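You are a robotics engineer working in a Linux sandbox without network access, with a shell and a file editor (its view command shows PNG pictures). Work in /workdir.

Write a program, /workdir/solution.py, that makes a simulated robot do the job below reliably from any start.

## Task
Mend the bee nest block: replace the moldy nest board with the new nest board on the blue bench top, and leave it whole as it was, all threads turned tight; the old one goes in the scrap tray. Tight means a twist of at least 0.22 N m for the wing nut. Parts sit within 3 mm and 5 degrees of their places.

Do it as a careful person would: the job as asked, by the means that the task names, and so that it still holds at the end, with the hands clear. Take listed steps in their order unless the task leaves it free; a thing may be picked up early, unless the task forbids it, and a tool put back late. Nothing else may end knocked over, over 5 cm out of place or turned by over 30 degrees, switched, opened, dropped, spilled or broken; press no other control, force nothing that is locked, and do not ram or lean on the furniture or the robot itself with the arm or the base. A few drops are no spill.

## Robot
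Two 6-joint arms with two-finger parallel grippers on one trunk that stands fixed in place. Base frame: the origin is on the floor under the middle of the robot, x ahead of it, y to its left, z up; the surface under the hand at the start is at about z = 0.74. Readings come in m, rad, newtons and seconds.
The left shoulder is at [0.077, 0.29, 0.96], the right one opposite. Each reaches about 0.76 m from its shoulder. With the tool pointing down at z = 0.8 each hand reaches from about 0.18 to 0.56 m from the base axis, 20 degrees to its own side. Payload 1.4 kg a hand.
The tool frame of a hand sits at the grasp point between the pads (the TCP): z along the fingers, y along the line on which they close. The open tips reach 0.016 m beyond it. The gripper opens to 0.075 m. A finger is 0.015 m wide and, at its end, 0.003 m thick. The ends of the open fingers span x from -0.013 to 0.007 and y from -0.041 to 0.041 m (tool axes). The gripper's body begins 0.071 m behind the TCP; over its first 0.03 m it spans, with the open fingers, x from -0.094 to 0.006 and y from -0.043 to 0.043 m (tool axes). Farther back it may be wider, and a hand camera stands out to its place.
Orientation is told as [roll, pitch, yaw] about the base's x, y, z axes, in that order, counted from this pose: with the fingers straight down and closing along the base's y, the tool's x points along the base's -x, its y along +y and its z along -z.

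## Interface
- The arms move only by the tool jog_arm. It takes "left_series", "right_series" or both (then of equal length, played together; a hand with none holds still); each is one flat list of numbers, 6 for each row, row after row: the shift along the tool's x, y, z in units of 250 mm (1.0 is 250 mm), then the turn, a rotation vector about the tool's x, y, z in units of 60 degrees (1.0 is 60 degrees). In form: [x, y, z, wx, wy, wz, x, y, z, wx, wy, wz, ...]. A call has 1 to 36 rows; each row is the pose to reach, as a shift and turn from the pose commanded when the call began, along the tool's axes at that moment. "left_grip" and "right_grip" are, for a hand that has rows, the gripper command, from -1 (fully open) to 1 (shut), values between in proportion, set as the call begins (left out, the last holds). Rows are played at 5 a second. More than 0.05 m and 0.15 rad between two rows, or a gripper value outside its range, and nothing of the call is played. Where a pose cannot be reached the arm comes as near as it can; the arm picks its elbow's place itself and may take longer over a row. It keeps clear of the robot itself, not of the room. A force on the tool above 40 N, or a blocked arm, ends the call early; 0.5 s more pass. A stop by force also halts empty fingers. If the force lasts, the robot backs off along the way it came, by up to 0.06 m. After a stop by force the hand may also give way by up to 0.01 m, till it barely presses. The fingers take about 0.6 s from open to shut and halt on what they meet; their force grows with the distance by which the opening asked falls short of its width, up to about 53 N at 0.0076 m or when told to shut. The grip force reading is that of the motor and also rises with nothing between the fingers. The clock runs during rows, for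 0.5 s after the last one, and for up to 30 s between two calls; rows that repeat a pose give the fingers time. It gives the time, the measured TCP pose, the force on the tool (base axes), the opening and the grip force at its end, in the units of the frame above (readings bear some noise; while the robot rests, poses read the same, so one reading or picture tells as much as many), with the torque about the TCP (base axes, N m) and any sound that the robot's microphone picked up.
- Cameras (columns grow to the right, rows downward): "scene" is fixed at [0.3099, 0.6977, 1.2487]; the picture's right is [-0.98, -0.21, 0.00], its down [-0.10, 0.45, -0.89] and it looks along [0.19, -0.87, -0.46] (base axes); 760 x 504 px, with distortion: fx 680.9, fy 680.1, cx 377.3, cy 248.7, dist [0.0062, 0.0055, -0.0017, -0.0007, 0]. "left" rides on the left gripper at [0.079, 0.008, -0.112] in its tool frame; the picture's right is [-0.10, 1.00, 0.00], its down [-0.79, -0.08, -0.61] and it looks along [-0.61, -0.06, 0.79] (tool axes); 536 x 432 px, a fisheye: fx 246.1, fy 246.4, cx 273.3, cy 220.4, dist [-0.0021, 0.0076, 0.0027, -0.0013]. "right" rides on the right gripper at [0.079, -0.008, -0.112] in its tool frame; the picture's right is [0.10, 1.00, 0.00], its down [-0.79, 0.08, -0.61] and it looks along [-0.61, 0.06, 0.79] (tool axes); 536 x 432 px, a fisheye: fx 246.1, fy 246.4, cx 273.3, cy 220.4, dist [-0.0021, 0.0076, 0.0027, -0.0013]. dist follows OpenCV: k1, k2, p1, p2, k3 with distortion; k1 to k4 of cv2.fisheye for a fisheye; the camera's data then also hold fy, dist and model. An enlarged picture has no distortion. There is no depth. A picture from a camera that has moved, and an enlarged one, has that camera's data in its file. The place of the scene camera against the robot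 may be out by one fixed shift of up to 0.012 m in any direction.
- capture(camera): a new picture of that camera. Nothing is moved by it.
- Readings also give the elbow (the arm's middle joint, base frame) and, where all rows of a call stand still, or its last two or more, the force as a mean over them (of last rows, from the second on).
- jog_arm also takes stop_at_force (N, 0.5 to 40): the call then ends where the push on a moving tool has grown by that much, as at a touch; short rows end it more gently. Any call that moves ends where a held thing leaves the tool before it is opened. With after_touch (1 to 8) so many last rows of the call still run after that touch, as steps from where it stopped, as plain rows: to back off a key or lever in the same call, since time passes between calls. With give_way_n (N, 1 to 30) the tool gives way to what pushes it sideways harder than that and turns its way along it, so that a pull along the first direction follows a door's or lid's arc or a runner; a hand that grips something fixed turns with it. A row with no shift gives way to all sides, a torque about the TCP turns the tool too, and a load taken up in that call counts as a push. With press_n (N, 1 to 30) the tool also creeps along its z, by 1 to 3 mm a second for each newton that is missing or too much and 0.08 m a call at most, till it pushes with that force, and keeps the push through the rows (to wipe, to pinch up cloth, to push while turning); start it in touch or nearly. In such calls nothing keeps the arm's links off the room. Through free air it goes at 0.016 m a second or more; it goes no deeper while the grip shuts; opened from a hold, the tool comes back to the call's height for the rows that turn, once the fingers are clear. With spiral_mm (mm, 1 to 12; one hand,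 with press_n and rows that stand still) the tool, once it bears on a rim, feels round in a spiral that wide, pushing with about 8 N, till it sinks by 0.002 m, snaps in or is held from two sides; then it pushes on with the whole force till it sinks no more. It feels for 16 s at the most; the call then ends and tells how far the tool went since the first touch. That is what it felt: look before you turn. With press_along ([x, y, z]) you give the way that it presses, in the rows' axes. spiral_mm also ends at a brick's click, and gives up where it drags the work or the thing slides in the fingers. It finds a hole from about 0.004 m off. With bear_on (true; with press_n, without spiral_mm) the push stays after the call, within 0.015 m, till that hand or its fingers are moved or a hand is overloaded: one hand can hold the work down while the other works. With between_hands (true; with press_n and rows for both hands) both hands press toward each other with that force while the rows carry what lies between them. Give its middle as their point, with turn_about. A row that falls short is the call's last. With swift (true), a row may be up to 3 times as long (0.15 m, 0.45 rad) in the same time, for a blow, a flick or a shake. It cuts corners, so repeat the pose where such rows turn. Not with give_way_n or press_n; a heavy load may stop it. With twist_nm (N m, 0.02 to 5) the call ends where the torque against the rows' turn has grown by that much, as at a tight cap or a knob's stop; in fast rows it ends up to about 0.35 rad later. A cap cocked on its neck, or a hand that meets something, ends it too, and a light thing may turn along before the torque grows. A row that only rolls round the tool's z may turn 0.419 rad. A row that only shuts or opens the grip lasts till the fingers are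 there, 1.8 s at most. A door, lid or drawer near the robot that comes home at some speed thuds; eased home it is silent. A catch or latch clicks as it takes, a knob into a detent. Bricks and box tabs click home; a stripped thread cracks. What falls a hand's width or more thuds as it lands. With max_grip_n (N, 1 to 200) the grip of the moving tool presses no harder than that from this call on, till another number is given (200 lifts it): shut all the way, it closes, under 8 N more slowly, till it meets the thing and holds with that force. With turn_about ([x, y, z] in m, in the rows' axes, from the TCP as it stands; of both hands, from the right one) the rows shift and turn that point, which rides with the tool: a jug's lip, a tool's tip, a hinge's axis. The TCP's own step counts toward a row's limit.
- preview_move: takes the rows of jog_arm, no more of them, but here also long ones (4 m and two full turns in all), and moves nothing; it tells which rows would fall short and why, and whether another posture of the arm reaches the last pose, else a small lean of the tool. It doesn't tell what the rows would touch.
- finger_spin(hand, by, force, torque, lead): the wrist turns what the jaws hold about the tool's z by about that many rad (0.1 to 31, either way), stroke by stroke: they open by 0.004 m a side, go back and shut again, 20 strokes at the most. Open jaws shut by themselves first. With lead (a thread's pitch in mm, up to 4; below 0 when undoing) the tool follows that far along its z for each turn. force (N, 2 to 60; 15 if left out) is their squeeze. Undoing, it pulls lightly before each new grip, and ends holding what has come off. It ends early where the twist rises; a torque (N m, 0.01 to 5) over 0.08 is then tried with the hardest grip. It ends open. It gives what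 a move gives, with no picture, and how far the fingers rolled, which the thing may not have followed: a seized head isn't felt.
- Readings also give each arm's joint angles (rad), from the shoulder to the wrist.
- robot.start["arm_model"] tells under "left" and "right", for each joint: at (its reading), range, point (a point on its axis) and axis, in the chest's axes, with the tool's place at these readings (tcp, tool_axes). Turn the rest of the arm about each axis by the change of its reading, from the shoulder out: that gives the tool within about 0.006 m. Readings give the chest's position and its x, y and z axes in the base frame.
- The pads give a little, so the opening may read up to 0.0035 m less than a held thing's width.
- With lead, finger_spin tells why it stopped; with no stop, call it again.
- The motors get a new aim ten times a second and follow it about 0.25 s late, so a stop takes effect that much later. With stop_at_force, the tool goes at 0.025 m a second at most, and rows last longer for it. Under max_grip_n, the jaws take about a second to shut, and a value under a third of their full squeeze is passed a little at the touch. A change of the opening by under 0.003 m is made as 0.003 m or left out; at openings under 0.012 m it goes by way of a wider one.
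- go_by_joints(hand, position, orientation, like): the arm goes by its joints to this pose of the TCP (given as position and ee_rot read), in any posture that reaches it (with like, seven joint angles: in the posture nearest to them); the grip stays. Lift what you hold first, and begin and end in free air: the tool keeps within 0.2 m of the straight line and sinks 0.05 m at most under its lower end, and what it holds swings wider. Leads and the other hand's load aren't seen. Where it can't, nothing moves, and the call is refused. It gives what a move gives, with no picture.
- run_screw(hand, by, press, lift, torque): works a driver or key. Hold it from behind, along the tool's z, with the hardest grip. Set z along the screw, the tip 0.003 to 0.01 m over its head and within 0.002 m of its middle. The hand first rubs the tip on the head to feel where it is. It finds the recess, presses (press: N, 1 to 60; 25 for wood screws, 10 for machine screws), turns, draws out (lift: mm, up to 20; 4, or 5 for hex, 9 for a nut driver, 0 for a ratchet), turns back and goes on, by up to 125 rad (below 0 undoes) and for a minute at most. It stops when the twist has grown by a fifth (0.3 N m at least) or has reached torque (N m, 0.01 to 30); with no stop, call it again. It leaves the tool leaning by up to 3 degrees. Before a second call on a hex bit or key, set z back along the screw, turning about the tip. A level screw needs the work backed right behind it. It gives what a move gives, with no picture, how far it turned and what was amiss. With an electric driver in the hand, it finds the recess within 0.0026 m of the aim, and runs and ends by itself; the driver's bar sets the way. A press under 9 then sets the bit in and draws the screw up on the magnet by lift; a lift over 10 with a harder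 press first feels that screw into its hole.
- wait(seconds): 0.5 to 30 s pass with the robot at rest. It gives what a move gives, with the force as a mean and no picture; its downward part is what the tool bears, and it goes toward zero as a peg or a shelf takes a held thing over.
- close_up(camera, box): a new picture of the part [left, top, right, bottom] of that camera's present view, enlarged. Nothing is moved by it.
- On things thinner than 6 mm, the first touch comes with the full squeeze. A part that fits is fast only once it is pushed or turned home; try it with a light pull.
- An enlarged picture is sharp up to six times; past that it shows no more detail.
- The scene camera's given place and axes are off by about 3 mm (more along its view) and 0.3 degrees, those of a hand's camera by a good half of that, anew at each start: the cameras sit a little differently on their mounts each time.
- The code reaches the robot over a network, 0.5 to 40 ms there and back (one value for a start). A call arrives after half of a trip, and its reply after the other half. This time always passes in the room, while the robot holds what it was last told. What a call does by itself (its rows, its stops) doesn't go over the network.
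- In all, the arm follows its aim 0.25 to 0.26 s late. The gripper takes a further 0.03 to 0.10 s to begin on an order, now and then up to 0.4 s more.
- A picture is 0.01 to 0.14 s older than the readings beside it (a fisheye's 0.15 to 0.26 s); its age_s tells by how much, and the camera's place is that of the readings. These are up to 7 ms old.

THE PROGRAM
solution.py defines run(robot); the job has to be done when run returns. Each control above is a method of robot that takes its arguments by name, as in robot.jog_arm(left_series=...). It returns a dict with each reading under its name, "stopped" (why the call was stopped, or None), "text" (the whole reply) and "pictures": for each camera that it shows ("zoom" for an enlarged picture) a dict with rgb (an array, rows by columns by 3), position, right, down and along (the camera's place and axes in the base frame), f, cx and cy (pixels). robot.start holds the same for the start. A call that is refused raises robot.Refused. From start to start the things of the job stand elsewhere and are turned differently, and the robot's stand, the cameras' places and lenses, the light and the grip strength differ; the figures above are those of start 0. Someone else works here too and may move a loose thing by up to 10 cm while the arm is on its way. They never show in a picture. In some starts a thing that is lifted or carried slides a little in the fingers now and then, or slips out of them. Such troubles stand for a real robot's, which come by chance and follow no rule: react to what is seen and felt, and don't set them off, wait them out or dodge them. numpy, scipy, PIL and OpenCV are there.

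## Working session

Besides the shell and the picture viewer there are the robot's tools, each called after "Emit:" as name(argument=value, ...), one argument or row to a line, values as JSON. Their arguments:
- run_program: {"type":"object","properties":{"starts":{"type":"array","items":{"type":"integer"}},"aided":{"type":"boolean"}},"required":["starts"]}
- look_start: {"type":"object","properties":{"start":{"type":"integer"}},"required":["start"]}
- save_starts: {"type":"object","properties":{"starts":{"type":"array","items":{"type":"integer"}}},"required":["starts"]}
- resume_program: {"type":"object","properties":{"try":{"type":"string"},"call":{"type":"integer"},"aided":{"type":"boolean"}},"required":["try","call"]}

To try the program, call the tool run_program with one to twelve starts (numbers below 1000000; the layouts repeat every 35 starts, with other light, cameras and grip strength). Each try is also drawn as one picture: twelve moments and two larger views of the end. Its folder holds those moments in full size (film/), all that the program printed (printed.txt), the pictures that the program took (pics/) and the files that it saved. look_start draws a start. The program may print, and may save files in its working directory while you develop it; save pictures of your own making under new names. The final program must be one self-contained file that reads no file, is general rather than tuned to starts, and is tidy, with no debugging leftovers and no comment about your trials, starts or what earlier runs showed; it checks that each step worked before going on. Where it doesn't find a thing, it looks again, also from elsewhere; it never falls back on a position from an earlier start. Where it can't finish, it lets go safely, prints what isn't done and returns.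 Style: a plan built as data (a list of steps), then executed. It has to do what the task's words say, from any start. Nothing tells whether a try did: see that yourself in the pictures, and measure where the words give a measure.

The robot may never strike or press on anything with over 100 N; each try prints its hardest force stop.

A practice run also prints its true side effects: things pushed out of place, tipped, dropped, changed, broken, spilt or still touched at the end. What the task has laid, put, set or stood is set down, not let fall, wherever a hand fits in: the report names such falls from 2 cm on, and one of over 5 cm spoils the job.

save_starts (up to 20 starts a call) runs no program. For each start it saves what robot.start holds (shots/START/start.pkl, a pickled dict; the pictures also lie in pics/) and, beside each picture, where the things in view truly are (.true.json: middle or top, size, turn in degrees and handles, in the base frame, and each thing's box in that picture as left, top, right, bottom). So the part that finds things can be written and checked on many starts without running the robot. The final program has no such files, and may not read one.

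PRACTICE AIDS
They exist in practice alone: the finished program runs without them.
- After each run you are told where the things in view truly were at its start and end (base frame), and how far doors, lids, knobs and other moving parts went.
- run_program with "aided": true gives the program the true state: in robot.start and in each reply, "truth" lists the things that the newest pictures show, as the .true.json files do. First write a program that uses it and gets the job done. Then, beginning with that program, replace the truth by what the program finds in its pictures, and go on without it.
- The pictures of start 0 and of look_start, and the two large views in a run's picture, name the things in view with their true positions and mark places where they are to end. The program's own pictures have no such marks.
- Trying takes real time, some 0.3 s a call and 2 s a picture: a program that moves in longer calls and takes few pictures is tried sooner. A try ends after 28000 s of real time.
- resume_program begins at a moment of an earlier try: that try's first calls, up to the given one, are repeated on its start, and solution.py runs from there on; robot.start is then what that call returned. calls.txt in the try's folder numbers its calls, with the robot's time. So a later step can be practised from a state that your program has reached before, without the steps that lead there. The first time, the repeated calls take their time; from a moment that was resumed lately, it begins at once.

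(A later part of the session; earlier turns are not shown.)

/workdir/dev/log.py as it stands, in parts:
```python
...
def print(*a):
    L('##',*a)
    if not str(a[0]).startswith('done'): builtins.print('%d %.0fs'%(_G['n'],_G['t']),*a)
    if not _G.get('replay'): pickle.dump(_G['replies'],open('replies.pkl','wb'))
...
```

```bash
cd /workdir; for s in 5 4; do grep "##\|line_up\|dip" runs/015_start$s/log.txt | cut -c1-130; done | head -190
```

```text
  21   20.1 ## done: find the things on the bench
  25   24.2 ## done: tell which board is moldy
  40   49.1 ## done: bring the block within easy reach
 136  231.7 ## done: take off wing nut 1
 163  277.9 ## trying to take off wing nut 2: the left arm stopped short: stopped in row 4 (left hand): the held thing left the to
 239  416.3 ## done: take off wing nut 2
 260  449.7 ## done: lay the roof aside
 283  484.3 ## done: lay nest board 5 aside
 306  518.9 ## done: lay nest board 4 aside
 332  560.0 ## done: put the moldy board in the scrap tray
 348  584.5   line_up calls 2 drop 5.4 aim [0. 0. 0.] landing (0.2 -0.3 128.5 | -0.0 t0.5)
 352  587.0   line_up calls 2 drop 6.2 aim [0. 0. 0.] landing (0.1 0.1 128.5 | -0.0 t0.5)
 353  588.5     dip 9.2 went [-1.6  0.9 -9.3  9.7 19.2  0.1]
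 354  590.0     dip 3.5 went [-0.8  0.4 -3.9  2.9  6.3 -0. ]
 364  604.8 ## done: put the new nest board on the block
 383  629.3   line_up calls 6 drop 3.7 aim [0. 0. 0.] landing (0.2 -0.4 128.5 | 0.0 t0.3)
 386  630.7   line_up calls 1 drop 3.1 aim [0. 0. 0.] landing (0.1 0.1 128.5 | -0.0 t0.4)
 387  632.2     dip 6.1 went [-1.5  0.8 -6.4  5.5 11.   0.1]
 388  633.7     dip 3.5 went [-0.3  0.1 -5.   2.4  5.5  0. ]
 397  647.0 ## done: put nest board 4 on the block
 417  672.9   line_up calls 7 drop 2.8 aim [0. 0. 0.] landing (-0.1 0.3 128.5 | 0.0 t0.2)
 426  681.2   line_up calls 7 drop 7.6 aim [0. 0. 0.] landing (-0.1 -0.2 128.5 | 0.1 t0.4)
 427  682.7     dip 10.6 went [-0.3  0.2 -7.4  5.8 12.1  0.1]
 428  684.3     dip 3.5 went [ 0.5 -0.2 -0.2 -0.1 -0.1  0. ]
 429  685.8     dip 3.5 went [ 0.3 -0.1  0.   1.   2.2  0.1]
 430  687.3     dip -5.0 went [ 0.5 -0.3  4.6 -4.7 -9.8 -0.1]
 437  695.2   line_up calls 7 drop 4.1 aim [0. 0. 0.] landing (-0.0 -0.4 128.5 | -0.0 t0.5)
 442  698.9   line_up calls 3 drop 4.3 aim [0. 0. 0.] landing (-0.2 -0.3 128.5 | 0.0 t0.3)
 443  700.4     dip 7.3 went [ -2.    0.9 -10.5  10.5  23.3  -0. ]
 444  701.9     dip 3.5 went [-0.5  0.2 -4.9  3.9  8.6  0. ]
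 452  712.9 ## done: put nest board 5 on the block
 473  739.9   line_up calls 8 drop 4.1 aim [0. 0. 0.] landing (-0.3 0.3 128.5 | 0.0 t0.7)
 475  739.9   line_up calls 0 drop 4.1 aim [0. 0. 0.] landing (-0.3 -0.1 128.5 | -0.1 t0.6)
 476  741.7     dip 7.1 went [-1.3  0.6 -9.5  8.6 19.7  0. ]
 477  743.2     dip 3.5 went [-0.4  0.2 -4.2  2.9  6.2  0. ]
 484  752.6 ## done: put the roof on the block
 499  771.1   line_up calls 2 drop 5.9 aim [0. 0. 0.] landing (58.0 0.2 128.5 | 6.5 t0.6)
 501  771.1   line_up calls 0 drop 5.6 aim [0. 0. 0.] landing (58.1 0.3 128.5 | 6.6 t0.6)
 502  772.9     dip 8.6 went [-0.9 -0.  -5.5  0.9  9.3  0. ]
 503  774.4     dip 3.5 went [-0.2  0.1 -1.   0.8  2.7  0.2]
 504  775.9     dip 3.5 went [-0.2 -0.  -1.1  0.1  2.5  0.1]
 505  777.5     dip -7.1 went [  1.5  -0.3   8.2  -4.4 -18.2   0. ]
 505  777.5   line_up calls 0 drop 6.1 aim [0. 0. 0.] landing (57.8 0.1 128.5 | 6.6 t0.4)
 511  782.2   line_up calls 4 drop 6.9 aim [0. 0. 0.] landing (57.9 0.4 128.5 | 6.0 t0.6)
 512  783.7     dip 9.9 went [-1.1 -0.1 -6.6  1.1 12.8 -0. ]
 513  785.3     dip 3.5 went [ 0.  -0.  -0.9  0.4  1.6  0. ]
 514  786.8     dip 3.5 went [-0.1  0.  -1.   0.5  2.1  0. ]
 515  788.3     dip -6.5 went [  1.7  -0.4   8.1  -5.5 -21.5   0. ]
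 516  789.5   line_up calls 1 drop 6.1 aim [0. 0. 0.] landing (57.7 0.1 128.5 | 5.7 t0.3)
 518  789.5   line_up calls 0 drop 6.5 aim [0. 0. 0.] landing (57.9 0.1 128.5 | 5.7 t0.2)
 519  791.2     dip 9.5 went [-1.   0.2 -5.6  2.5 10.1  0. ]
 520  792.7     dip 3.5 went [ 0.2 -0.  -0.6  0.3  1.2  0.1]
 521  794.3     dip 3.5 went [-0.2  0.1 -1.   0.7  2.2  0.1]
 522  795.8     dip -5.8 went [-0.1  0.   2.7 -0.6 -2.2 -0. ]
 525  799.8   line_up calls 3 drop 6.8 aim [1. 0. 0.] landing (59.1 0.3 128.5 | 5.7 t0.2)
 527  799.8   line_up calls 0 drop 7.3 aim [1. 0. 0.] landing (58.8 0.2 128.5 | 5.7 t0.2)
 528  801.6     dip 10.3 went [ 0.1 -0.  -6.6  2.8 10.6  0. ]
 529  803.1     dip 3.5 went [ 0.6 -0.2  0.  -0.1  0.4 -0. ]
 530  804.6     dip 3.5 went [ 0.2 -0.  -0.2  0.3  1.   0. ]
 531  806.2     dip -4.5 went [ 0.3 -0.   1.9 -0.6 -3.2  0. ]
 536  812.2   line_up calls 5 drop 4.4 aim [-1.  0.  0.] landing (57.3 0.0 128.5 | 5.8 t0.2)
 539  813.6   line_up calls 1 drop 3.9 aim [-1.  0.  0.] landing (57.0 -0.1 128.5 | 6.0 t0.3)
 540  815.1     dip 6.9 went [-0.6  0.2 -3.6  2.4  7.5 -0.1]
 541  816.7     dip 3.5 went [-0.7  0.2 -2.9  1.8  6.5  0. ]
 542  818.2     dip 3.5 went [-0.2  0.1 -3.1  1.7  6.4  0. ]
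 618  977.7 ## done: screw wing nut 1 on
 632  996.0   line_up calls 1 drop 6.3 aim [0. 0. 0.] landing (-58.1 0.2 128.5 | -5.4 t0.6)
 635  997.3   line_up calls 1 drop 5.9 aim [0. 0. 0.] landing (-57.7 0.1 128.5 | -5.1 t0.5)
 636  998.9     dip 8.9 went [ 0.   0.  -5.1  4.4  5.9  1.1]
 637 1000.4     dip 3.5 went [-0.1  0.  -4.1  3.   4.6 -0. ]
 638 1001.9     dip 3.5 went [-0.8  0.6 -4.2  5.3  7.4 -0. ]
 728 1173.5 ## done: screw wing nut 2 on
 774 1239.0 ## done: tighten wing nut 1
 828 1316.4 ## done: tighten wing nut 2
 844 1339.3 ## done: put the block back in its place
 845 1343.8 ## done: take the hands away
 845 1343.8 ## The nest block is mended.
 845 1343.8 ## end real 1924 s
  25   20.4 ## done: find the things on the bench
  29   24.4 ## done: tell which board is moldy
  29   24.4 ## done: bring the block within easy reach
 126  208.4 ## done: take off wing nut 1
 219  384.0 ## done: take off wing nut 2
 247  419.7 ## done: lay the roof aside
 269  451.0 ## done: lay nest board 5 aside
 292  484.0 ## done: lay nest board 4 aside
 296  494.3 ## trying to put the moldy board in the scrap tray: the block is not where it was
 342  572.0 ## trying to put the moldy board in the scrap tray: something is in the way of the moldy board
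 352  593.4 ## trying to put the moldy board in the scrap tray: something is in the way of the moldy board
 356  598.3 ## trying to put the moldy board in the scrap tray: the scrap tray is not where it was
 400  672.7 ## done: put the moldy board in the scrap tray
 425  709.9   line_up calls 8 drop 2.8 aim [0. 0. 0.] landing (0.8 0.2 128.5 | -180.0 t0.1)
 429  712.4   line_up calls 2 drop 1.8 aim [0. 0. 0.] landing (-0.3 0.1 128.5 | -180.0 t0.6)
 430  714.0     dip 4.8 went [ -1.    0.8 -10.2  14.   15.2  -0.1]
 431  715.5     dip 3.5 went [ 0.1  0.1 -9.   8.5  9.   0.3]
 440  728.8 ## done: put the new nest board on the block
 460  760.6   line_up calls 5 drop 5.7 aim [0. 0. 0.] landing (-0.2 -0.1 128.3 | -0.0 t0.6)
 464  763.1   line_up calls 2 drop 5.9 aim [0. 0. 0.] landing (-0.4 -0.1 128.3 | -0.1 t0.5)
 465  764.7     dip 8.9 went [ -1.4  -1.   -7.4 -11.6  16.4   0.1]
 466  766.2     dip 3.5 went [-0.4 -0.3 -5.  -7.   9.3  0. ]
 475  779.5 ## done: put nest board 4 on the block
 496  805.8   line_up calls 7 drop 5.8 aim [0. 0. 0.] landing (-0.3 0.2 128.3 | -0.0 t0.9)
 498  805.8   line_up calls 0 drop 6.2 aim [0. 0. 0.] landing (-0.3 0.1 128.3 | -0.0 t0.8)
 499  807.5     dip 9.2 went [ -1.3  -0.9  -7.9 -11.9  17.7  -0.1]
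 500  809.1     dip 3.5 went [-0.6 -0.1 -3.1 -3.4  6.4  0.3]
 508  820.2 ## done: put nest board 5 on the block
 529  846.2   line_up calls 8 drop 6.1 aim [0. 0. 0.] landing (1.4 -0.9 128.3 | 0.0 t0.2)
 536  852.1   line_up calls 5 drop 7.2 aim [0. 0. 0.] landing (-0.1 0.2 128.2 | 0.0 t0.8)
 537  853.6     dip 10.2 went [ -1.   -1.1  -6.8 -12.2  14.   -0.2]
 538  855.1     dip 3.5 went [-0.1  0.1 -0.8 -0.6  2.   0. ]
 539  856.7     dip 3.5 went [-0.3 -0.4 -2.3 -4.1  4.7 -0.1]
 540  858.2     dip -8.1 went [  1.    1.1   7.1  11.5 -14.2   0.4]
 540  858.2   line_up calls 0 drop 4.2 aim [0. 0. 0.] landing (-0.1 0.2 128.3 | 0.0 t0.8)
 544  860.7   line_up calls 2 drop 4.5 aim [0. 0. 0.] landing (0.0 -0.0 128.3 | 0.0 t0.6)
 545  862.2     dip 7.5 went [ -1.5  -1.2  -7.1 -12.4  16.5  -0.2]
 546  863.8     dip 3.5 went [-0.5 -0.3 -3.1 -4.4  6.8  0.1]
 553  873.2 ## done: put the roof on the block
 569  894.0   line_up calls 1 drop 6.5 aim [0. 0. 0.] landing (57.7 0.2 128.5 | 67.7 t0.6)
 571  894.0   line_up calls 0 drop 7.2 aim [0. 0. 0.] landing (57.9 -0.3 128.5 | 67.6 t0.6)
 572  895.7     dip 10.2 went [-0.1  0.1 -6.1 -5.1  7.   0. ]
 573  897.3     dip 3.5 went [ 0.8  0.5  0.   0.4 -1.7 -0.1]
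 574  898.8     dip 3.5 went [-0.  -0.1  0.1 -1.5  1.6 -0.1]
 575  900.3     dip -3.7 went [ 1.2  1.3  4.7  8.9 -9.   0.2]
 581  907.6   line_up calls 6 drop 3.5 aim [0. 0. 0.] landing (58.1 -0.4 128.5 | 67.3 t0.3)
 583  907.6   line_up calls 0 drop 3.2 aim [0. 0. 0.] landing (58.0 -0.4 128.5 | 67.4 t0.3)
 584  909.4     dip 6.2 went [-0.7 -0.4 -3.3 -4.1  5.6  0.7]
 585  910.9     dip 3.5 went [-0.1 -0.  -1.  -1.3  1.7  0.1]
 586  912.5     dip 3.5 went [ 0.1  0.1 -1.3 -0.7  0.8 -0. ]
 587  914.0     dip -7.4 went [  1.8   1.6  10.6  18.7 -21.1   0.1]
 589  916.3   line_up calls 2 drop 6.8 aim [0. 0. 0.] landing (57.7 -0.1 128.5 | 67.2 t0.1)
 591  916.3   line_up calls 0 drop 6.9 aim [0. 0. 0.] landing (57.8 -0.0 128.5 | 67.2 t0.2)
 592  918.0     dip 9.9 went [-0.5 -0.5 -6.5 -8.6 10.2 -0.3]
 593  919.6     dip 3.5 went [-0.4 -0.2 -3.3 -4.5  6.   0. ]
 594  921.1     dip 3.5 went [ 0.2  0.  -1.2 -0.8  0.6 -0.2]
 677 1086.7 ## done: screw wing nut 1 on
 698 1112.2   line_up calls 8 drop 5.8 aim [0. 0. 0.] landing (-58.7 0.3 128.5 | 61.5 t0.9)
 702 1114.7   line_up calls 2 drop 4.9 aim [0. 0. 0.] landing (-58.4 0.0 128.5 | 61.5 t0.6)
 703 1116.2     dip 7.9 went [ -1.4  -0.8  -7.4 -11.7  18.6  -0.1]
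 704 1117.8     dip 3.5 went [-0.2 -0.1 -3.3 -4.1  6.7  0. ]
 784 1278.3 ## done: screw wing nut 2 on
 838 1356.7 ## done: tighten wing nut 1
 885 1423.7 ## done: tighten wing nut 2
 900 1443.2 ## done: put the block back in its place
 901 1447.3 ## done: take the hands away
 901 1447.3 ## The nest block is mended.
 901 1447.3 ## end real 2052 s
```

```bash
cd /workdir; python3 - <<'E'
import pickle
for s,n in((1,277),(5,163)):
    R=pickle.load(open(f'runs/015_start{s}/replies.pkl','rb'))
    for k in (n-1,n,n+1):
        r=R[k][2]; print(s,k,R[k][0],r['left_width'],r['left_gripper_force'],r['left_position'],[(t['name'],t['centre'],t['tilt']) for t in r.get('truth',[]) if 'centre' in t and t['centre'][2]>.8 and 'foot' not in t['name']])
    print(R[n][2]['text'])
E
```

```text
1 276 jog_arm 0.0571 55.7 [0.3791, 0.0679, 0.8289] [('nest board', [0.388, 0.088, 0.815], 0)]
1 277 jog_arm 0.0055 0.0 [0.3805, 0.0682, 0.8445] [('nest board', [0.388, 0.087, 0.814], 0)]
1 278 go_by_joints 0.0 39.0 [0.3802, 0.0681, 0.844] [('nest board', [0.388, 0.087, 0.814], 0)]
t: 475.8
left_position: [0.3805, 0.0682, 0.8445]
left_ee_rot: [-0.026, -0.115, 1.136]
left_force: [1.3, -1.6, -0.9]
left_wrist_torque: [0.04, 0.03, 0.06]
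left_width: 0.0055
left_gripper_force: 0.0
left_joint angles: [0.567, 0.534, 0.0, 1.677, 0.92, 1.689, 1.702]
left_elbow: [0.19, 0.2168, 1.187]
right_position: [0.2085, -0.422, 1.0029]
right_ee_rot: [-0.005, -0.044, -0.583]
right_force: [0.4, 0.3, 0.4]
right_wrist_torque: [0.0, -0.03, 0.04]
right_width: 0.0749
right_gripper_force: 0.0
right_joint angles: [-0.667, -0.173, 0.0, 1.885, 1.386, 1.573, -0.084]
right_elbow: [0.0402, -0.2842, 1.2199]
left joints allow a turn about the tool's z of: [3.84, -0.349]
chest position: [-0.0002, 0.0, 0.9599]
chest axes: [[1.0, 0.0, 0.0], [0.0, 1.0, 0.0], [0.0, 0.0, 1.0]]
stopped in row 5 (left hand): the held thing left the tool; the commanded pose is now the measured one
5 162 jog_arm 0.0117 21.6 [0.4579, 0.0413, 0.8817] [('nest board', [0.486, 0.096, 0.814], 0), ('nest board', [0.486, 0.096, 0.829], 0), ('roof board', [0.486, 0.096, 0.845], 0), ('wing nut', [0.46, 0.044, 0.863], 0), ('leaflet', [0.825, 0.029, 0.873], 0)]
5 163 jog_arm 0.0083 1.5 [0.459, 0.0434, 0.8831] [('nest board', [0.487, 0.096, 0.814], 0), ('nest board', [0.487, 0.096, 0.829], 0), ('roof board', [0.487, 0.096, 0.845], 0), ('wing nut', [0.46, 0.044, 0.863], 0), ('leaflet', [0.825, 0.029, 0.873], 0)]
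5 164 go_by_joints 0.0083 1.3 [0.4587, 0.0426, 0.8834] [('nest board', [0.487, 0.096, 0.814], 0), ('nest board', [0.487, 0.096, 0.829], 0), ('roof board', [0.487, 0.096, 0.845], 0), ('wing nut', [0.46, 0.044, 0.863], 0), ('leaflet', [0.825, 0.029, 0.873], 0)]
t: 277.9
left_position: [0.459, 0.0434, 0.8831]
left_ee_rot: [0.033, -0.152, -1.736]
left_force: [-0.2, 0.2, -0.2]
left_wrist_torque: [-0.04, 0.05, -0.06]
left_width: 0.0083
left_gripper_force: 1.5
left_joint angles: [0.611, 0.846, 0.0, 0.993, 1.206, 1.449, -1.115]
left_elbow: [0.2379, 0.1752, 1.135]
right_position: [0.1894, -0.4166, 1.002]
right_ee_rot: [0.046, 0.031, -0.583]
right_force: [0.1, -0.4, -0.7]
right_wrist_torque: [0.03, -0.01, -0.01]
right_width: 0.0749
right_gripper_force: 0.0
right_joint angles: [-0.733, -0.171, 0.0, 1.901, 1.449, 1.531, -0.15]
right_elbow: [0.042, -0.2831, 1.22]
left joints allow a turn about the tool's z of: [0.873, -3.316]
chest position: [-0.0, 0.0001, 0.9601]
chest axes: [[1.0, 0.0, 0.0], [0.0, 1.0, 0.0], [0.0, 0.0, 1.0]]
stopped in row 4 (left hand): the held thing left the tool; the commanded pose is now the measured one
```

```bash
cd /workdir; grep "tray" runs/015_start*/log.txt | grep "fit\|learn" | cut -c10-170; awk '$1>=293 && $1<=297 || $1>=318 && $1<=356 || $1>=384 && $1<=400' runs/015_start4/log.txt | grep -v "fit the block.*FAILED.\|learn s" | cut -c1-170
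```

```text
start0/log.txt:   9    6.6    fit the scrap tray l q 0.39 n 78 d [ -1.1 -10.1 -10.8  10.1  -3.5  23.8] sd [ 0.6  3.9  1.6 49.4 21.9 16.1] FAILED
start0/log.txt:  10    6.6    fit the scrap tray l q 0.43 n 116 d [-13.7  14.2  13.5  14.7 -15.2  35.6] sd [3.1 2.8 2.5 6.2 6.1 5.7] 
start0/log.txt:  11    6.6    fit the scrap tray l none FAILED
start0/log.txt:  12    6.6    fit the scrap tray l q 0.40 n 116 d [  5.2 -11.2  -4.9  21.2   7.6  10.5] sd [ 3.5  7.7  3.8  7.   9.2 17. ] FAILED
start0/log.txt:  16   10.5    fit the scrap tray l q 0.45 n 80 d [ -9.    8.1  -2.9  16.5  -3.7 -84.7] sd [ 0.4  3.8  2.7 18.3 12.7 11.3] 
start1/log.txt:   9    7.0    fit the scrap tray l q 0.82 n 116 d [-2.9  7.1 -4.9 -1.2  1.7  1.4] sd [0.7 1.1 1.1 4.1 4.3 3.6] 
start1/log.txt: 631  886.9    fit the scrap tray l q 0.66 n 70 d [ 0.1  2.6  2.5  0.9 11.1  0.3] sd [ 0.2  0.1  0.3 11.1  4.8  1.8] 
start1/log.txt: 640  900.6    fit the scrap tray l q 0.63 n 69 d [-2.   2.4 -0.6  3.1  4.2 -2.8] sd [ 0.2  0.1  0.3 10.7  4.8  2. ] 
start4/log.txt:  11    6.4    fit the scrap tray l q 0.37 n 73 d [ -0.9  -7.9 -16.1  22.    1.8 -22.3] sd [ 0.4  2.8  2.2 18.5 12.8 10.5] FAILED
start4/log.txt:  12    6.4    fit the scrap tray l q 0.88 n 99 d [ -4.3  11.1  14.7   7.9  41.9 -12. ] sd [1.2 2.  1.3 3.3 3.9 5. ] 
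start4/log.txt:  13    6.4    fit the scrap tray l q 0.45 n 116 d [-12.4   9.5   4.    0.7  56.1  36.8] sd [4.8 3.2 3.2 9.4 8.5 9. ] 
start4/log.txt: 335  555.2    fit the scrap tray l q 0.36 n 71 d [ 7.2 13.9  2.  -0.3  3.   9.2] sd [ 0.3  0.3  0.9 13.7 10.5  4.4] FAILED
start4/log.txt: 336  555.2    fit the scrap tray l q 0.52 n 72 d [19.6 20.2  0.1  0.3  1.2  7. ] sd [ 0.5  0.6  1.7 12.8  9.6  3.1] 
start4/log.txt: 345  576.7    fit the scrap tray l q 0.01 n 63 d [-1.7  7.9  8.5  0.3  2.3  7.5] sd [ 0.6  0.4  0.9 14.6 10.5  4.5] FAILED
start4/log.txt: 346  576.7    fit the scrap tray l q 0.46 n 78 d [13.5 12.2 -2.2  2.1 -4.5  4.6] sd [ 0.3  0.2  0.6 13.5  8.1  2.6] 
start4/log.txt: 355  598.3    fit the scrap tray l q 0.05 n 62 d [ 0.8  1.6 -0.6  0.  -0.2  1.1] sd [ 0.6  0.4  1.2 14.4 12.1  4.8] FAILED
start4/log.txt: 356  598.3    fit the scrap tray l q 0.06 n 68 d [-0.1  0.9  1.5 -0.4  1.7  1.8] sd [ 0.5  0.4  1.2 14.3 11.5  4.4] FAILED
start4/log.txt: 364  607.7    fit the scrap tray r q 0.88 n 113 d [ -6.4   2.3  -4.4 -12.9  12.8   7.7] sd [0.6 0.4 0.8 6.8 3.4 1.9] 
start4/log.txt: 392  661.8    fit the scrap tray r q 0.89 n 71 d [ 3.4 -1.5 -2.3  0.1 -0.2 -1. ] sd [0.1 0.1 0.3 8.8 5.  1.3] 
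start5/log.txt:  10    7.0    fit the scrap tray l q 0.91 n 113 d [-5.9  7.5 -1.5 -0.8  1.  21.6] sd [0.8 0.9 1.  3.9 3.2 2.7] 
start5/log.txt: 324  549.1    fit the scrap tray l q 0.75 n 57 d [ 3.3  8.8  0.9  5.2 -0.2 -0.1] sd [0.3 0.2 0.5 9.2 7.7 2.5] 
 294  494.3   travel l (402.1 -54.9 906.7 | 60.0 t163.9) err [-0.3 -1.1  2.2 -3.9 -3.  -3.9]
 295  494.3    fit the block l q 0.32 n 471 d [ -8.4  12.6   3.3 -16.  -18.2   9.2] sd [0.2 0.1 0.4 2.8 2.2 1.1] FAILED
 296  494.3    fit the block l q 0.62 n 470 d [-10.8  14.1  14.1   5.   -7.4   7.7] sd [0.1 0.1 0.2 1.5 1.4 0.8] 
 296  494.3 ## trying to put the moldy board in the scrap tray: the block is not where it was
 297  496.6     line l go [ 0.   0.  13.3] err [  1.9  -1.9   1.  -11.8 -11.6  -1.6]
 318  526.1     line l go [ -2.4   0.4 -21.9] err [ 0.5  0.1  0.9  0.8 -0.1 -0. ]
 319  526.1    fit the block l q 0.62 n 435 d [-0.2  0.8 -1.2  1.6  1.3 -0.1] sd [0.1 0.1 0.1 1.4 1.1 0.7] 
 320  527.9     line l go [-1.2  0.2 -1.9] err [ 0.7 -0.7  1.4 -1.3 -1.5  0.8]
 321  529.4     line l go [-0.7  0.7 -1.4] err [ 0.5 -0.9  1.  -1.8 -1.9  0.1]
 322  531.0     line l go [-0.5  0.9 -1. ] err [ 0.2 -0.8  0.7 -1.  -1.4 -0.3]
 323  532.3     grip 0 -> 57.3 F 55.8 moved [-0.5  0.2 -0.5  0.7  1.  -0.4]
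 324  533.8     line l go [-0.  0. 13.] err [-0.9  1.2 -4.8  4.9  4.6  0.4]
 325  535.4     line l go [ 0.9 -1.2 13. ] err [ 0.5  0.1 -1.2  1.8  1.   0.6]
 326  536.9     line l go [-0.5 -0.1 13. ] err [-0.2  0.7 -4.3  1.4  0.5  0.5]
 327  538.4     line l go [ 0.2 -0.7 13. ] err [-0.5  1.  -3.7  3.7  2.7  0.5]
 328  540.0     line l go [ 0.5 -1.  13. ] err [0.2 0.1 0.9 1.2 1.2 0.3]
 329  541.5     line l go [-0.2 -0.1 13. ] err [ 0.6 -0.   2.  -0.8 -0.6  0. ]
 330  543.1     line l go [-0.6  0.  13. ] err [-0.2  1.2 -1.9  3.9  3.7  0.4]
 331  544.8     line l go [ 0.  0. 14.] err [-0.7  1.  -3.6  1.1  1.   0.4]
 332  544.8    fit the moldy board l q 0.67 n 267 d [-0.4  0.1  0.4  0.1  0.8 -2.4] sd [0.1 0.1 0.1 4.3 1.2 0.6] 
 332  544.8   held the moldy board moved [-0.4  0.1  0.4  0.1  0.8 -2.4] w 57.3 (384.8 -67.9 880.7 | 60.4 t0.4) TRUE d[17.1  3.   0.8] yaw -0 tilt 0
 334  555.2   travel l (481.3 596.8 861.2 | -89.4 t164.2) err [-8.4 -3.9 27.9 -2.2  6.5  3.8]
 335  555.2    fit the scrap tray l q 0.36 n 71 d [ 7.2 13.9  2.  -0.3  3.   9.2] sd [ 0.3  0.3  0.9 13.7 10.5  4.4] FAILED
 336  555.2    fit the scrap tray l q 0.52 n 72 d [19.6 20.2  0.1  0.3  1.2  7. ] sd [ 0.5  0.6  1.7 12.8  9.6  3.1] 
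 337  557.4   travel l (478.7 626.7 858.2 | -88.9 t160.9) err [  6.8   8.6  54.9  50.3 -54.5 -11.2]
 338  557.4    fit the moldy board l q 0.67 n 267 d [  0.4  -0.1  -0.1  -4.  -29.    3.2] sd [0.1 0.  0.1 3.5 1.1 0.6] 
 338  557.4   held the moldy board moved [  0.4  -0.1  -0.1  -4.  -29.    3.2] w 57.3 (479.7 645.2 839.7 | -89.8 t3.2) TRUE d[1.7 4.  1.8] yaw -0 tilt 3
 339  561.3     line l go [ -6.8  -8.8 -89.3] err [  6.9  12.   85.4  91.7 -50.2  -8.9]
 340  564.9     line l go [ -6.9 -12.  -85.4] err [  6.4  13.7  85.6  92.5 -55.9  -5.2]
 341  568.4     line l go [ -6.4 -13.7 -85.6] err [  6.9  14.6  86.1  94.5 -57.1  -5.5]
 342  572.0     line l go [ -6.9 -14.6 -86.1] err [  9.1  13.8  85.6  97.2 -55.6 -11.7]
 342  572.0 ## trying to put the moldy board in the scrap tray: something is in the way of the moldy board
 343  574.5     line l go [ 0.   0.  65.6] err [ -0.4  -1.3 -10.5  -8.3  13.3  -1.6]
 343  574.5  transfer the moldy board 1.00 left grasp (18.1 -0.1 18.9 | -0.0 t162.4) (479.1 632.3 744.0 | -89.8 t0.0)
 344  576.7   travel l (483.8 623.6 859.7 | -88.6 t159.2) err [  4.7   9.4  26.8  53.4 -35.6   8.3]
 345  576.7    fit the scrap tray l q 0.01 n 63 d [-1.7  7.9  8.5  0.3  2.3  7.5] sd [ 0.6  0.4  0.9 14.6 10.5  4.5] FAILED
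 346  576.7    fit the scrap tray l q 0.46 n 78 d [13.5 12.2 -2.2  2.1 -4.5  4.6] sd [ 0.3  0.2  0.6 13.5  8.1  2.6] 
 347  578.9   travel l (479.9 630.3 859.2 | -88.7 t158.6) err [ 11.6   2.9  56.3  60.7 -63.3  -7.2]
 348  578.9    fit the moldy board l q 0.66 n 267 d [  0.6  -0.2   0.3 -18.4 -44.6   7.1] sd [0.1 0.  0.1 3.1 1.  0.6] 
 348  578.9   held the moldy board moved [  0.6  -0.2   0.3 -18.4 -44.6   7.1] w 57.3 (480.8 648.9 841.7 | -89.6 t2.8) TRUE d[ 4.5 -0.8 -1.2] yaw -0 tilt 2
 349  582.8     line l go [-11.8  -3.1 -91.4] err [  8.5   5.2  82.1  50.8 -63.9 -11.6]
 350  586.3     line l go [ -8.5  -5.2 -82.1] err [ 10.6   7.9  83.8  59.9 -65.4  -6.8]
 351  589.8     line l go [-10.6  -7.9 -83.8] err [ 10.2   8.9  81.5  65.7 -73.4  -5.1]
 352  593.4     line l go [-10.2  -8.9 -81.5] err [ 12.5  11.   83.3  79.8 -73.4  -5.7]
 352  593.4 ## trying to put the moldy board in the scrap tray: something is in the way of the moldy board
 353  596.1     line l go [ 0.  0. 69.] err [ -1.9  -2.5 -19.6 -22.3  25.4  -1.5]
 353  596.1  transfer the moldy board 1.00 left grasp (18.3 -0.3 17.8 | -0.1 t159.8) (468.2 645.5 744.0 | -89.5 t0.0)
 354  598.3   travel l (475.6 637.3 859.6 | -87.5 t156.6) err [  7.5  10.1  27.8  49.1 -57.7  12.8]
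 355  598.3    fit the scrap tray l q 0.05 n 62 d [ 0.8  1.6 -0.6  0.  -0.2  1.1] sd [ 0.6  0.4  1.2 14.4 12.1  4.8] FAILED
 356  598.3    fit the scrap tray l q 0.06 n 68 d [-0.1  0.9  1.5 -0.4  1.7  1.8] sd [ 0.5  0.4  1.2 14.3 11.5  4.4] FAILED
 356  598.3 ## trying to put the moldy board in the scrap tray: the scrap tray is not where it was
 384  650.7    fit the moldy board r q 0.68 n 280 d [-0.9  0.2  0.4 10.8  8.  -0.4] sd [0.1 0.1 0.2 5.3 1.7 0.7] 
 385  652.8     line r go [ -2.5  -0.4 -22.9] err [-1.6 -0.9 -0.2 -0.3  1.2 -6.5]
 386  652.8    fit the moldy board r q 0.69 n 265 d [ 0.1 -0.6  0.5  8.3  2.  -1. ] sd [0.1 0.1 0.1 4.9 1.8 0.7] 
 387  654.5     line r go [2.2 0.9 0.5] err [-0.7 -0.2 -0.  -1.6  4.4 -2.7]
 388  655.8     grip 0 -> 57.1 F 56.0 moved [ 0.   0.   0.1 -1.6  0.1  1.1]
 389  658.0     line r go [ 0.  0. 35.] err [-0.6 -0.1  0.4  0.8 -2.1  0.2]
 390  658.0    fit the moldy board r q 0.72 n 265 d [0.  0.2 0.1 9.6 4.7 0.6] sd [0.1 0.1 0.1 4.8 1.5 0.6] 
 390  658.0   held the moldy board moved [0.  0.2 0.1 9.6 4.7 0.6] w 57.1 (248.5 -240.8 775.5 | 80.2 t0.5) TRUE d[13.4  0.8 -0. ] yaw -0 tilt 0
 391  661.8   travel r (399.1 -328.4 833.7 | 170.8 t172.0) err [-0.6 -0.2 -0.1 -0.3  0.3  3.4]
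 392  661.8    fit the scrap tray r q 0.89 n 71 d [ 3.4 -1.5 -2.3  0.1 -0.2 -1. ] sd [0.1 0.1 0.3 8.8 5.  1.3] 
 393  663.7   travel r (398.0 -325.7 803.6 | 170.5 t172.0) err [-0.6  0.9 -0.2  2.2  0.1 -0.2]
 394  663.7    fit the moldy board r q 0.75 n 249 d [ 0.1  0.  -0.2  1.8 -1.   0.2] sd [0.1 0.1 0.1 5.8 1.9 0.7] 
 394  663.7   held the moldy board moved [ 0.1  0.  -0.2  1.8 -1.   0.2] w 57.1 (415.1 -328.3 783.6 | -9.4 t0.2) TRUE d[ 8.9  2.4 -0.1] yaw -1 tilt 1
 395  666.1     line r go [  0.5  -0.9 -33.6] err [-0.3  0.1  0.4 -1.1  1.2  1.7]
 396  668.3     line r go [  0.3  -0.1 -10.4] err [-0.3  0.6  3.2  1.9  2.9  2.1]
 398  670.5     grip 75 -> 75.0 F 0.1 moved [ 0.3  0.   0.  -0.1 -1.   0.1]
 399  672.7     line r go [ 0.  0. 40.] err [ 0.4  0.1 -1.3  0.  -1.5  0.3]
 400  672.7    fit the moldy board r q 0.80 n 280 d [ 0.6 -0.3  0.1 -4.5  2.8  0.3] sd [0.1 0.1 0.2 5.3 1.9 0.7] 
 400  672.7 ## done: put the moldy board in the scrap tray
 400  672.7  transfer the new nest board 0.96 left grasp (0.0 0.0 20.0 | -0.0 t180.0) (389.0 -68.3 792.0 | -119.3 t0.0)
```

```bash
cd /workdir; awk '$1>=596 && $1<=618 || $1>=729 && $1<=845' runs/015_start5/log.txt | grep -v "fit \|line " | cut -c1-120 | awk '{ if ($3=="turn") printf "%s>%s T%s %s| ", $4,$6,$10,$20; else print }'
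```

```text
90>-90 T0.07 ]|  597  931.0     grip 75 -> 74.9 F 0.1 moved [-0.1  0.  -0.2  0.1  0.2 -0. ]
 599  934.6    learn s 1 (483.0 102.5 740.0 | 64.0 t0.0) TRUE d[ 6.  -7.5 -0.5] yaw -1 tilt 0 
 599  934.6   nut rise 1.23 yaw 90 TRUE d[ 6.6 -7.7 -0.7] yaw -1 tilt 0
 600  936.0     grip 9 -> 12.0 F 22.7 moved [ 0.  -0.1 -0.3 -0.8 -0.1  1.4]
90>-90 T0.05 ]|  602  941.8     grip 75 -> 74.9 F 0.1 moved [ 1.6 -0.6  2.7 -2.6 -7.2 -1.9]
 604  945.3    learn s 1 (482.8 102.8 740.0 | 64.2 t0.0) TRUE d[ 5.2 -7.8 -0.5] yaw -1 tilt 0 
 604  945.3   nut rise 0.79 yaw -90 TRUE d[ 6.9 -8.  -0.3] yaw -1 tilt 0
 605  946.8     grip 9 -> 11.7 F 22.8 moved [-1.   0.2 -0.9  0.3  3.7  1.6]
90>-89 T0.07 ]|  608  960.2     grip 75 -> 74.6 F 0.0 moved [ 0.2  0.   0.7  0.  -1.6 -0.1]
 610  963.7    learn s 1 (482.5 102.9 740.0 | 64.2 t0.0) TRUE d[ 5.5 -7.9 -0.5] yaw -1 tilt 0 
 610  963.7   nut rise 0.28 yaw 91 TRUE d[ 6.2 -8.2 -0.8] yaw -1 tilt 0
 612  966.5     grip 9 -> 12.0 F 20.8 moved [ 0.6 -0.2  0.8 -0.6 -2.1  0. ]
 613  972.4 STOP stopped in row 21 (left hand): the torque grew by the amount asked; the commanded pose is now the measu
90>8 T-0.08 -0.|  616  975.4     grip 75 -> 74.9 F 0.1 moved [-0.  -0.  -0.   0.1 -0.  -0.1]
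 617  975.4    learn s 5 (482.5 104.1 740.0 | 64.1 t0.0) TRUE d[ 6.5 -9.1 -0.5] yaw -1 tilt 0 
 617  975.4   nut rise 1.05 yaw 7 TRUE d[ 7.2 -9.2 -1.6] yaw -1 tilt 0
 618  977.7 ## done: screw wing nut 1 on
 729 1175.7   travel l (506.3 154.0 907.8 | -171.3 t174.1) err [-1.3  1.  -1.2  1.7  1.5  3.9]
 730 1175.7    learn s 2 (486.3 100.6 740.0 | 65.3 t0.0) TRUE d[ 4.7 -8.6 -0.5] yaw -1 tilt 0 
 731 1175.7    learn s 6 (485.9 100.7 740.0 | 65.4 t0.0) TRUE d[ 5.1 -8.7 -0.5] yaw -1 tilt 0 
 731 1175.7   nut rise 1.07 yaw 8 TRUE d[ 6.  -9.4 -1.6] yaw -1 tilt 0
 733 1178.7    learn s 6 (485.0 101.1 740.0 | 65.4 t0.0) TRUE d[ 6.  -9.1 -0.5] yaw -1 tilt 0 
 733 1178.7   nut rise 0.89 yaw 8 TRUE d[ 6.9 -9.8 -1.4] yaw -1 tilt 0
 737 1184.1     grip 0 -> 11.7 F 57.6 moved [ 0.5 -0.2  0.4 -0.8 -1.9  0. ]
27>23 T0.13 ]| 23>18 T0.12 ]| 18>13 T0.13 -0.| 13>8 T0.16 ]| 8>3 T0.17 ]| 3>-2 T0.19 ]| -2>-7 T0.19 ]| -7>-12 T0.18 -0.| -12>-17 T0.22 ]| -17>-22 T0.18 -0.| -22>-26 T0.20 ]| -26>-32 T0.21 ]| -32>-36 T0.22 ]| -36>-41 T0.27 -0.| -41>-46 T0.28 -0.| -46>-51 T0.33 -0.1]| -51>-57 T0.29 -0.| -57>-61 T0.27 -0.1]| -61>-66 T0.29 -0.1]| -66>-71 T0.33 -0.1]| -71>-76 T0.31 -0.| -76>-81 T0.31 -0.| -81>-86 T0.33 -0.| -86>-91 T0.37 -0.1]|  762 1222.0     grip 75 -> 74.9 F 0.0 moved [-1.2  0.8  0.7  2.9  4.7 -2.1]
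 764 1225.5    learn s 3 (484.7 101.1 740.0 | 65.2 t0.0) TRUE d[ 6.3 -9.1 -0.5] yaw -1 tilt 0 
 764 1225.5   nut rise 0.55 yaw -89 TRUE d[ 7.  -9.8 -1. ] yaw -1 tilt 0
 765 1227.0     grip 0 -> 11.7 F 58.2 moved [-0.1  0.  -0.5  0.1  0.9  9.1]
90>87 T0.34 0.| 87>82 T0.39 0.| 82>77 T0.40 -0.| 77>73 T0.41 -0.| 73>67 T0.43 0.|  772 1236.7     grip 75 -> 74.9 F 0.1 moved [-0.  -0.   0.1 -0.  -0.1  0.1]
 773 1236.7    learn s 21 (483.2 101.5 740.0 | 65.0 t0.0) TRUE d[ 7.8 -8.5 -0.5] yaw -1 tilt 0 
 773 1236.7   nut rise 0.71 yaw -111 TRUE d[ 8.3 -9.1 -1.2] yaw -1 tilt 0
 774 1239.0 ## done: tighten wing nut 1
 775 1241.1   travel l (457.3 47.8 908.5 | -163.1 t174.1) err [-0.2 -0.8 -0.4  4.7  3.5  0.7]
 776 1241.1    learn s 11 (483.7 101.8 740.0 | 65.1 t0.0) TRUE d[ 7.3 -8.8 -0.5] yaw -1 tilt 0 
 777 1241.1    learn s 5 (484.1 102.0 740.0 | 65.1 t0.0) TRUE d[ 6.9 -9.  -0.5] yaw -1 tilt 0 
 777 1241.1   nut rise 0.92 yaw 17 TRUE d[ 5.3 -8.4 -1.4] yaw -1 tilt 0
 779 1244.2    learn s 5 (484.3 101.9 740.0 | 65.1 t0.0) TRUE d[ 6.7 -8.9 -0.5] yaw -1 tilt 0 
 779 1244.2   nut rise 0.98 yaw 17 TRUE d[ 5.1 -8.3 -1.5] yaw -1 tilt 0
 781 1247.0     grip 0 -> 11.7 F 57.8 moved [ 0.2 -0.1 -1.5 -0.5 -0.6  0. ]
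49>45 T0.09 ]| 45>40 T0.06 ]| 40>35 T0.07 ]| 35>30 T0.05 ]| 30>25 T0.10 ]| 25>20 T0.12 ]| 20>15 T0.08 ]| 15>10 T0.07 ]| 10>5 T0.12 ]| 5>-0 T0.15 ]| -0>-5 T0.10 ]| -5>-10 T0.14 ]| -10>-15 T0.15 ]| -15>-20 T0.18 ]| -20>-25 T0.21 ]| -25>-30 T0.15 ]| -30>-35 T0.21 ]| -35>-40 T0.19 ]| -40>-44 T0.19 ]| -44>-49 T0.20 ]| -49>-55 T0.22 -0.1]| -55>-60 T0.23 -0.1]| -60>-64 T0.27 -0.1]| -64>-69 T0.26 -0.1]| -69>-74 T0.26 -0.1]| -74>-79 T0.28 -0.| -79>-84 T0.26 -0.1]| -84>-89 T0.35 | -89>-94 T0.32 -0.|  811 1292.0     grip 75 -> 74.9 F 0.1 moved [-2.   1.9 -0.2  5.9  4.4  0.4]
 813 1295.5    learn s 2 (484.2 101.6 740.0 | 64.6 t0.0) TRUE d[ 6.8 -8.6 -0.5] yaw -2 tilt 0 
 813 1295.5   nut rise 0.73 yaw -105 TRUE d[ 5.7 -8.2 -1.2] yaw -2 tilt 0
 815 1298.3     grip 0 -> 11.7 F 57.6 moved [ 0.8 -0.4 -0.1 -1.3 -2.7  3.8]
86>83 T0.31 0.| 83>78 T0.38 ]| 78>74 T0.32 ]| 74>69 T0.41 -0.| 69>64 T0.38 -0.| 64>59 T0.42 ]| 59>54 T0.37 -0.| 54>49 T0.44 -0.| 49>44 T0.49 0.|  826 1314.1     grip 75 -> 74.9 F 0.1 moved [ 0.2 -0.3  0.7 -1.3 -1.1  1.7]
 827 1314.1    learn s 6 (484.1 100.7 740.0 | 63.6 t0.0) TRUE d[ 6.9 -7.7 -0.5] yaw -1 tilt 0 
 827 1314.1   nut rise 0.91 yaw -148 TRUE d[ 6.6 -6.8 -1.4] yaw -1 tilt 0
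 828 1316.4 ## done: tighten wing nut 2
 829 1320.2   travel l (484.2 99.6 905.0 | 63.6 t179.8) err [ 0.  -1.2  0.  -2.2 -2.6 -1.5]
 830 1320.2    learn s 3 (485.1 103.2 740.0 | 63.8 t0.0) TRUE d[  5.9 -10.2  -0.5] yaw -1 tilt 0 
 832 1322.3    learn s 3 (484.8 102.4 740.0 | 63.8 t0.0) TRUE d[ 6.2 -9.4 -0.5] yaw -1 tilt 0 
 834 1324.3    learn s 1 (484.8 102.2 740.0 | 63.8 t0.0) TRUE d[ 6.2 -9.2 -0.5] yaw -1 tilt 0 
 837 1328.8     grip 0 -> 57.2 F 58.4 moved [ 0.1  0.   0.2  0.2 -0.6  0. ]
 842 1337.0     grip 75 -> 74.9 F 0.1 moved [-1.   0.5 -1.4  1.7  3.3 -0. ]
 844 1339.3    learn s 0 (500.1 94.0 740.0 | 61.3 t0.0) TRUE d[ 5.9 -9.  -0.5] yaw -1 tilt 0 
 844 1339.3 ## done: put the block back in its place
 845 1343.8 ## done: take the hands away
 845 1343.8 ## The nest block is mended.
 845 1343.8 ## end real 1924 s
```

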